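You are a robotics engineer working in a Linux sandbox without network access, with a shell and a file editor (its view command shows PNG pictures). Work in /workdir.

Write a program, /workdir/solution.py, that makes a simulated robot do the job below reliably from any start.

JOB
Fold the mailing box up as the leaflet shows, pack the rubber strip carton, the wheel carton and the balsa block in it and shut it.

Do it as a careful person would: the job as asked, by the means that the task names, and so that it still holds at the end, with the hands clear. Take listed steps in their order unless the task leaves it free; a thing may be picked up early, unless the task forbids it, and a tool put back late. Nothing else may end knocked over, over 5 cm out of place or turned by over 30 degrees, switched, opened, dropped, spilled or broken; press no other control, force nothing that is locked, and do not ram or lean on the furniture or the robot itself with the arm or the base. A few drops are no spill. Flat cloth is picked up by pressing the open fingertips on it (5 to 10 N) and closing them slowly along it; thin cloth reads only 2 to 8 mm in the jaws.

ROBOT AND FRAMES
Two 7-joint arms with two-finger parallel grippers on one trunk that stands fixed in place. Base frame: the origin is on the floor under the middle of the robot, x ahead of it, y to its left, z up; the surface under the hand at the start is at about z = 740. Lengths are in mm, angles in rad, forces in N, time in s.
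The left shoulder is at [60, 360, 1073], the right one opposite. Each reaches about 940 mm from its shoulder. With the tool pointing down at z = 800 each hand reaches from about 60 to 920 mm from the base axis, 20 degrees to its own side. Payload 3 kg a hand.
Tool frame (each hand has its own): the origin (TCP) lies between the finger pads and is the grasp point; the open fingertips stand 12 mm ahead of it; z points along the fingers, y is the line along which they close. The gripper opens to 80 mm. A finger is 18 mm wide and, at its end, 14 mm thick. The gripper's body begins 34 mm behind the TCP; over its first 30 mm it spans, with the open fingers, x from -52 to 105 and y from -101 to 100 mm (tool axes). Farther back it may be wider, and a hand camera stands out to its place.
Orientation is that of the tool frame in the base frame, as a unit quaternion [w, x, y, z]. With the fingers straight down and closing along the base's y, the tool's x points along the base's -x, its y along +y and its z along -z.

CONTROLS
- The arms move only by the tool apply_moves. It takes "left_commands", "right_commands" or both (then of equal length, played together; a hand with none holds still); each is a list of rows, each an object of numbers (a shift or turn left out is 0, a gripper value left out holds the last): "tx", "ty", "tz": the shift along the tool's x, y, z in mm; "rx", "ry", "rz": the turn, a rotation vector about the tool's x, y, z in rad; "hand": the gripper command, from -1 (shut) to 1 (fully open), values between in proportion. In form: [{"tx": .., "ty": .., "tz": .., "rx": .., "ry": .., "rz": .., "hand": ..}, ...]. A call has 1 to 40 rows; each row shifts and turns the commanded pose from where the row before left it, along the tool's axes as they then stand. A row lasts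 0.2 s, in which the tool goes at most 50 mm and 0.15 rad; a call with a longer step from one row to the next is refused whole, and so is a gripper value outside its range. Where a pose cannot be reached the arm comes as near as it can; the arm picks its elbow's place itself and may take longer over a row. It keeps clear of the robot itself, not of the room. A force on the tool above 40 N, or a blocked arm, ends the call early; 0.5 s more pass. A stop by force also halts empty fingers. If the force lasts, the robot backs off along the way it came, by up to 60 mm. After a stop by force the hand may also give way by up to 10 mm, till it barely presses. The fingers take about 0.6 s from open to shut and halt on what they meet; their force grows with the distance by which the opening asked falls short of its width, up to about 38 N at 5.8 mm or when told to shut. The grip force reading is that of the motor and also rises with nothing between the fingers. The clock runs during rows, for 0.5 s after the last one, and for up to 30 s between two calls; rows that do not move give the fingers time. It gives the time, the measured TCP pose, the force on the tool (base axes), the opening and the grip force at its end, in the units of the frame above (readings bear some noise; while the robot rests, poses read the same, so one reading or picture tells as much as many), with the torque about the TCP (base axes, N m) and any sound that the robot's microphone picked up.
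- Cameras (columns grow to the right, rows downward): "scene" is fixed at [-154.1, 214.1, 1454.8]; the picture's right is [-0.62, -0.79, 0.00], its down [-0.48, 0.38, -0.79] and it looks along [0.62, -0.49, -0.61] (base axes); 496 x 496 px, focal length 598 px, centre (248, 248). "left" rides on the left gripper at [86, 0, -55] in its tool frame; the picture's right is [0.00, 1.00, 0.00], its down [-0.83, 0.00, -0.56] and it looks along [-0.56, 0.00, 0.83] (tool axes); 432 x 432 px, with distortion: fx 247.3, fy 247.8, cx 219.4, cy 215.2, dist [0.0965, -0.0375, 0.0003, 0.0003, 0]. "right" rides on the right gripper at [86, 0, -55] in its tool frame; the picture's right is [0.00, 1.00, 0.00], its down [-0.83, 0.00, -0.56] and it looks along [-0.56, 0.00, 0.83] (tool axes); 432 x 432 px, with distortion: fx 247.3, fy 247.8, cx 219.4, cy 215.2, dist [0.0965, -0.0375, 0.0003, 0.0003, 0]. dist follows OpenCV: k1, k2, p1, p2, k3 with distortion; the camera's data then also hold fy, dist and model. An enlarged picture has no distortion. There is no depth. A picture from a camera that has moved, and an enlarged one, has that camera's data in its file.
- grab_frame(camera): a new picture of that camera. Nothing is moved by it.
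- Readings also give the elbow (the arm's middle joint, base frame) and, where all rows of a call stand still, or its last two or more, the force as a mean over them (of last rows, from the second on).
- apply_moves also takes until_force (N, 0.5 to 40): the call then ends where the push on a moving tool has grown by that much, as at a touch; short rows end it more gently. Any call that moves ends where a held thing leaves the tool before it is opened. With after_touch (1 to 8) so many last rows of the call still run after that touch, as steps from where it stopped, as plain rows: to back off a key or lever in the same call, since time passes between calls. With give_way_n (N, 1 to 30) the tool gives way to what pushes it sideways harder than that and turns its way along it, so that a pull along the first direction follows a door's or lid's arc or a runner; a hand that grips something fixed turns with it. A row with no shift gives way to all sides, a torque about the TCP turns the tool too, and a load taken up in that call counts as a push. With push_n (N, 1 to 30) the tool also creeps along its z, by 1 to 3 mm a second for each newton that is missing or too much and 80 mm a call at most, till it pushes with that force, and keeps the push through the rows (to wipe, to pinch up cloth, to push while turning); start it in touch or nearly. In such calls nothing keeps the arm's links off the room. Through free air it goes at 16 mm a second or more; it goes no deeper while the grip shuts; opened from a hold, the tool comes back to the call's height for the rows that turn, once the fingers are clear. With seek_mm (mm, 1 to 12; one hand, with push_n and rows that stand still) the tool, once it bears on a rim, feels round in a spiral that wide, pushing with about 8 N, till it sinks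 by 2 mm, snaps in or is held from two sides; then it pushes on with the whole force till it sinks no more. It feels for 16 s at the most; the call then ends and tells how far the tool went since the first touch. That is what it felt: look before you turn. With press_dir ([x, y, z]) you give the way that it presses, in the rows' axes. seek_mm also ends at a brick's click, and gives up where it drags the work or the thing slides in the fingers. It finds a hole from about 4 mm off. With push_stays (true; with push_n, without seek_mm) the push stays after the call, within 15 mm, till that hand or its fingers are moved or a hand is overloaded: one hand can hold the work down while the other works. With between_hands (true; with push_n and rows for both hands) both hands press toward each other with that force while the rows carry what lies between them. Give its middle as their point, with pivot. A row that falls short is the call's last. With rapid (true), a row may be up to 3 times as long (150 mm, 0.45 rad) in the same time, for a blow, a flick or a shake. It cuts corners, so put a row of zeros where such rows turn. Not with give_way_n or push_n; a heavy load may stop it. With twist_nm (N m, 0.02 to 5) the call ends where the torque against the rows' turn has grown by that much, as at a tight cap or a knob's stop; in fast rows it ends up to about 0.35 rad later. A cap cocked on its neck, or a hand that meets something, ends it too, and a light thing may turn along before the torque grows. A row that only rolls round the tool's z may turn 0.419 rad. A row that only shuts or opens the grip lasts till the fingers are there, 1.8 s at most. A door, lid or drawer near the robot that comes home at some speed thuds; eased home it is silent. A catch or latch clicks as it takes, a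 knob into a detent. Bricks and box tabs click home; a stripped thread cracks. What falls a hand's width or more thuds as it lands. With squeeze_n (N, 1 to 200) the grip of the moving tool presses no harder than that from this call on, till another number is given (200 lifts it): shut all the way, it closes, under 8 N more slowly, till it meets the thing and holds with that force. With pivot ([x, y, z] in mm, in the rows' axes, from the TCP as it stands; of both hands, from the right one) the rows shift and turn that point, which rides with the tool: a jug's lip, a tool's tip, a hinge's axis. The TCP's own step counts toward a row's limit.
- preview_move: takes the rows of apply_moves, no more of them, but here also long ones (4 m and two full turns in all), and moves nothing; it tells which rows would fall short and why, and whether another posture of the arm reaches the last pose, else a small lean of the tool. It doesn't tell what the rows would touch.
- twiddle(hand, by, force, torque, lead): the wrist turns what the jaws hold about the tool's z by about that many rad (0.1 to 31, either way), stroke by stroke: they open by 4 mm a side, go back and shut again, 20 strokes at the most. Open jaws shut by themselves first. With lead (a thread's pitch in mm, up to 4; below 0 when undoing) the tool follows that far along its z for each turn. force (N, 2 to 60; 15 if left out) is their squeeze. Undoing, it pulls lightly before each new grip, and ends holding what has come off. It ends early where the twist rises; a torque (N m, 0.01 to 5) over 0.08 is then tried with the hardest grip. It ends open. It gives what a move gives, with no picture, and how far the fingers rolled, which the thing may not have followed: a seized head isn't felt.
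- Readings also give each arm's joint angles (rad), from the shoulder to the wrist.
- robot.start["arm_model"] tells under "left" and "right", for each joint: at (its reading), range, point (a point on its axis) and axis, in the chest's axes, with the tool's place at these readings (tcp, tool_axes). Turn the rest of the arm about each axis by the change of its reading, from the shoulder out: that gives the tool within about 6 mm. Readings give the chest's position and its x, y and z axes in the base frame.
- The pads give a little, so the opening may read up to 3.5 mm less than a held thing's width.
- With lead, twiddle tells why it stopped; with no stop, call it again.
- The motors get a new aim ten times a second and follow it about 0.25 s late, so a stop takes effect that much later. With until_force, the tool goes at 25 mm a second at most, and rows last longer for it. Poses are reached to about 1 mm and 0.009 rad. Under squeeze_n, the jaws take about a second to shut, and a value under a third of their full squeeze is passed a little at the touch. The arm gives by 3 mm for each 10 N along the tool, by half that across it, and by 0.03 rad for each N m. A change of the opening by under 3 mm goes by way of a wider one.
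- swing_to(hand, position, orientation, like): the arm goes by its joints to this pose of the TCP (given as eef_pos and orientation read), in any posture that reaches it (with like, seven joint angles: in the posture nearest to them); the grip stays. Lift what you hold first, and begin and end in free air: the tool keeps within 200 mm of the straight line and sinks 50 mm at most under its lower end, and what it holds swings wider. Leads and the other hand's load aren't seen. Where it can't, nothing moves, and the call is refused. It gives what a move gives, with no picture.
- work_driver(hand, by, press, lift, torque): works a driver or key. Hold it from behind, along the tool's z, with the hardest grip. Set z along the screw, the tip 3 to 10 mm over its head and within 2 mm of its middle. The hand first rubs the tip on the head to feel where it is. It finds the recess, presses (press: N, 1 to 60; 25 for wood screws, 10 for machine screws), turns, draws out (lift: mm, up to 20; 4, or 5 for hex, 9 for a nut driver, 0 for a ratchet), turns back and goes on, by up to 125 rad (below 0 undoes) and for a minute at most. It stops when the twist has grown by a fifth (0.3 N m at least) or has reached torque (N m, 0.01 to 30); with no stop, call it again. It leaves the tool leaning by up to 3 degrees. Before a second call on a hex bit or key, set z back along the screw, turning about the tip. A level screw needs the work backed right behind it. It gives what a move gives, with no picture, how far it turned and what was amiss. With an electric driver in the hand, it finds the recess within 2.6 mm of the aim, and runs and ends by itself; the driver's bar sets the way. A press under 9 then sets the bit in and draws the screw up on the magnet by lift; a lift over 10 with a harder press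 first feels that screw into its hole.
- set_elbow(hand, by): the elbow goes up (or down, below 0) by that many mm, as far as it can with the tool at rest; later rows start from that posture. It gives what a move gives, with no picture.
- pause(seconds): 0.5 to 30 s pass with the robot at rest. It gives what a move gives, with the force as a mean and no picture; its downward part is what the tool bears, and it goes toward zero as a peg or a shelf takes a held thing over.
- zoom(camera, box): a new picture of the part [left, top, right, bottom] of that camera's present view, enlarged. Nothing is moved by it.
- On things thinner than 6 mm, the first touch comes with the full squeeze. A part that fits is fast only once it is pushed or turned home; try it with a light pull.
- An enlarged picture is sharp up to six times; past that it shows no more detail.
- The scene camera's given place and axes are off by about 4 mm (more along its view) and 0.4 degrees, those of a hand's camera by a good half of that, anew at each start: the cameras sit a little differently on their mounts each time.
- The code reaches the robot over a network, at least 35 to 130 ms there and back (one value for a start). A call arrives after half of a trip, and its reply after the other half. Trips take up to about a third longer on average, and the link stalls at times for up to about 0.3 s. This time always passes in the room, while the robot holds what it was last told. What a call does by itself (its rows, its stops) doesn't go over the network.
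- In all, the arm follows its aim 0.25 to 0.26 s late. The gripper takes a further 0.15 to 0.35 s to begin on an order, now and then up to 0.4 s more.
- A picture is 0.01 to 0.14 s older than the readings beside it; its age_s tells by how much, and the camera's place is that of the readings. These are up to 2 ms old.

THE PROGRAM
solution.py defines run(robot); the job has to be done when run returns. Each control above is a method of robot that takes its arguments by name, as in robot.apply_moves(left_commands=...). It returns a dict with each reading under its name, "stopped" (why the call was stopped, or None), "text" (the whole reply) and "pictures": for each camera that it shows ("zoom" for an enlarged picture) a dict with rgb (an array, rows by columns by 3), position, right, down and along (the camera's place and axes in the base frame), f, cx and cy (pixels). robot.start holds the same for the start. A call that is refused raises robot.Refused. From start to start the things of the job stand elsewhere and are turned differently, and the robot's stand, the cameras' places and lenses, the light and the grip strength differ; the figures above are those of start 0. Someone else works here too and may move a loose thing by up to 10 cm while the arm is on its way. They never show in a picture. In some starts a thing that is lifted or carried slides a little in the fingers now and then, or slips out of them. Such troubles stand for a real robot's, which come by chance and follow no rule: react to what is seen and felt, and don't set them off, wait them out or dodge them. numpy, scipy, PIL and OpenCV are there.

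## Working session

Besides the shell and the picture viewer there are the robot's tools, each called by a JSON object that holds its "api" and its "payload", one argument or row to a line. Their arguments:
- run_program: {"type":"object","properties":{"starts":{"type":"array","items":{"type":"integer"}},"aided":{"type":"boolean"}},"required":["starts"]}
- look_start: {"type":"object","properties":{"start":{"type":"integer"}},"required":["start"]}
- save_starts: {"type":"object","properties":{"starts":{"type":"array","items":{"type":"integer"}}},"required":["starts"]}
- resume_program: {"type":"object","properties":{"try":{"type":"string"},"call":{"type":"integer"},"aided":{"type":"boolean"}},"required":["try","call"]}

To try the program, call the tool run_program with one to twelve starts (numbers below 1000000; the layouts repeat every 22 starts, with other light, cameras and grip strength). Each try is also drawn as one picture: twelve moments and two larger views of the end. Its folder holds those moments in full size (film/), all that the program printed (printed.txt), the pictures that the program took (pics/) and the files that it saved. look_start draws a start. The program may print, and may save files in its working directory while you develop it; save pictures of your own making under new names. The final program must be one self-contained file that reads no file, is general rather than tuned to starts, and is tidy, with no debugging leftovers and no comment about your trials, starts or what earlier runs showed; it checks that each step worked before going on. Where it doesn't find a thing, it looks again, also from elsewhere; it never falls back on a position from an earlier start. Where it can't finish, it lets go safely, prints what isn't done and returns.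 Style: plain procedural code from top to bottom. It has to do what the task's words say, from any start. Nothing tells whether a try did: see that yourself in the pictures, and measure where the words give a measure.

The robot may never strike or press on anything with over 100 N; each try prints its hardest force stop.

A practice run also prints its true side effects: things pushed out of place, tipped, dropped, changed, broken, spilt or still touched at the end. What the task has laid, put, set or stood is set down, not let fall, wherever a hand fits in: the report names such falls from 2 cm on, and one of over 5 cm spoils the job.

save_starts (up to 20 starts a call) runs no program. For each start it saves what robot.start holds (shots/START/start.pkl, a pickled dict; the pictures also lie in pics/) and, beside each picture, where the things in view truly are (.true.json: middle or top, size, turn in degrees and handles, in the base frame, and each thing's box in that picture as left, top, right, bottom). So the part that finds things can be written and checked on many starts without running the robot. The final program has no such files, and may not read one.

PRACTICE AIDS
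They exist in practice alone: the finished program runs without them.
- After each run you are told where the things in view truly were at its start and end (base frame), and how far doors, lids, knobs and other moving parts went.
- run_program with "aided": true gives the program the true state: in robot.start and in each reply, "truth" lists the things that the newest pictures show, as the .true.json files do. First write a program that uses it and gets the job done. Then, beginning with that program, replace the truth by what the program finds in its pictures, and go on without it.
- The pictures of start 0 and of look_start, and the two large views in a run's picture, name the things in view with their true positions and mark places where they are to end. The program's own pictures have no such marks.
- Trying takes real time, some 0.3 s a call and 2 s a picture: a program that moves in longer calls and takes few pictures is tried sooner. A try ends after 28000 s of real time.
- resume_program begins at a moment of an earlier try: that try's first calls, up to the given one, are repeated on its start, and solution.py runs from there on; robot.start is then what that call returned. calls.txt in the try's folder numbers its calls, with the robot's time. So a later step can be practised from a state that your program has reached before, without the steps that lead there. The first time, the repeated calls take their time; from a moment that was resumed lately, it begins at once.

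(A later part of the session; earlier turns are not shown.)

View /workdir/sheet_092_hand2.png

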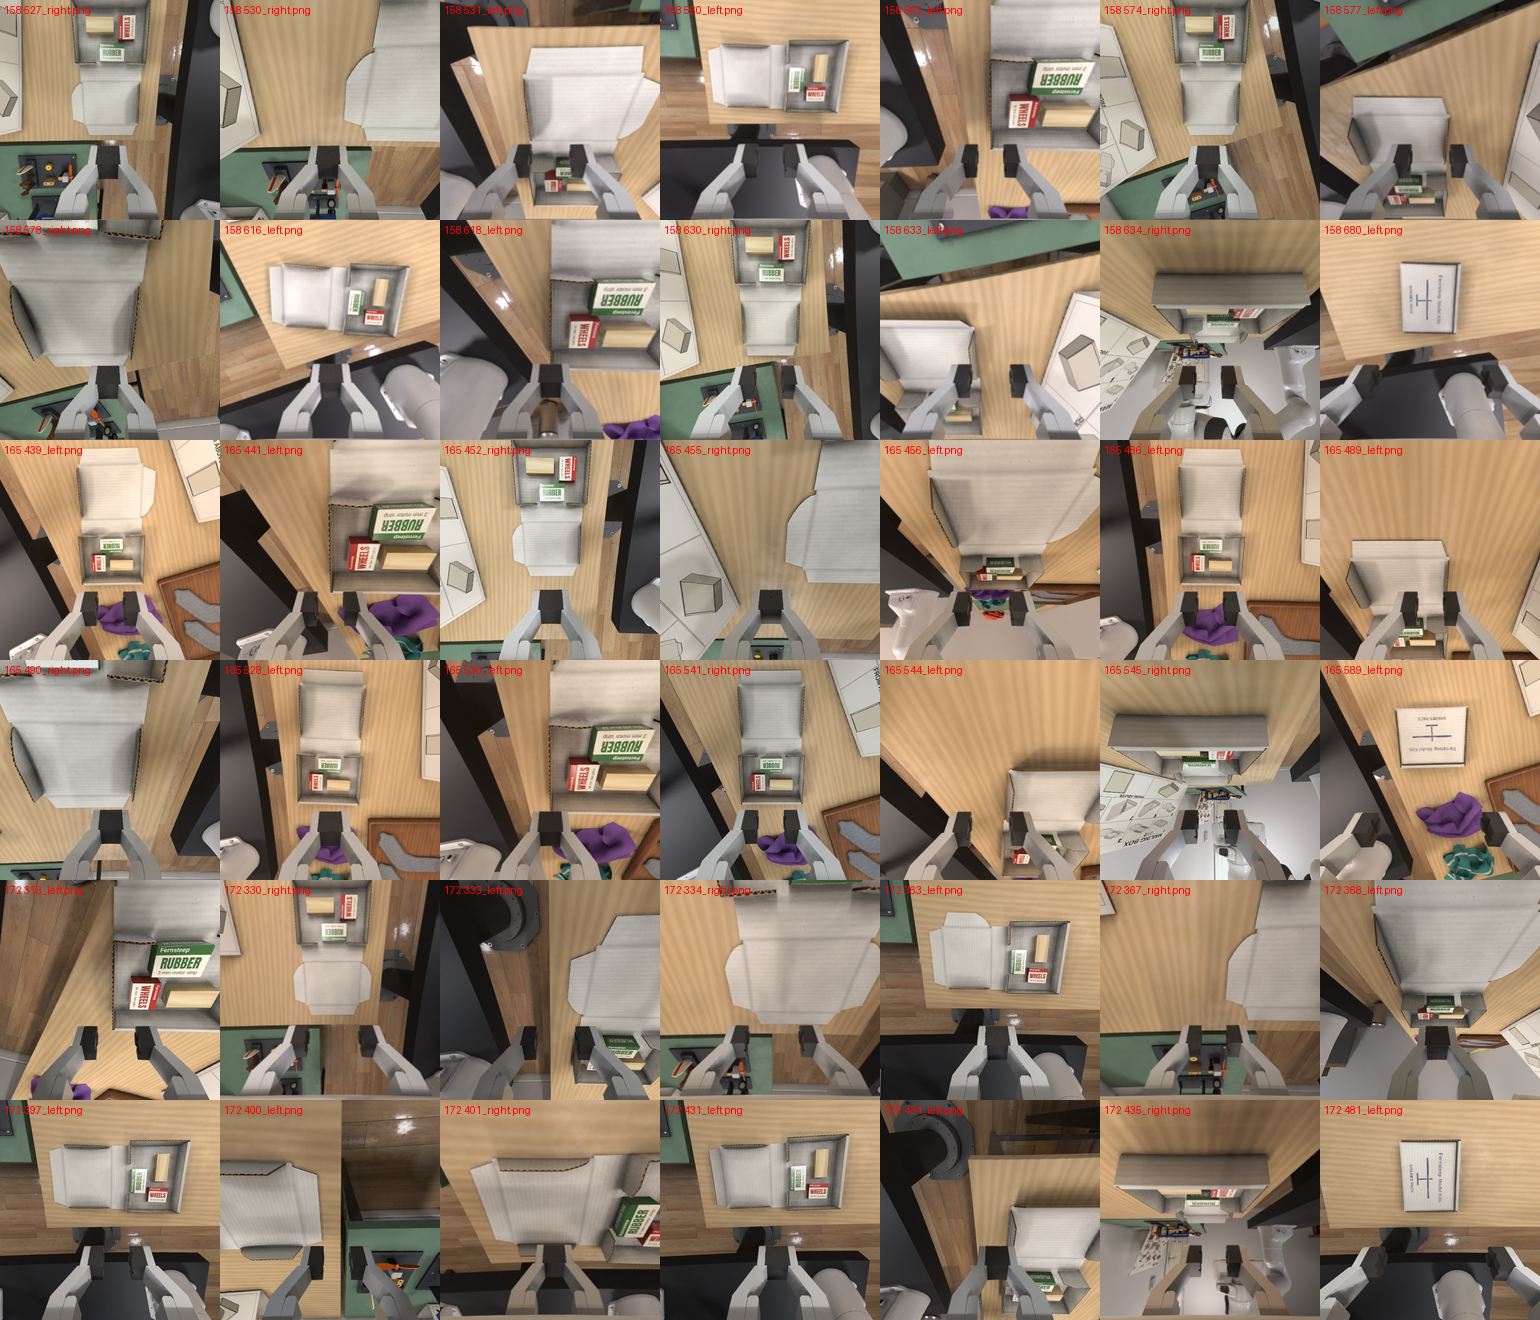

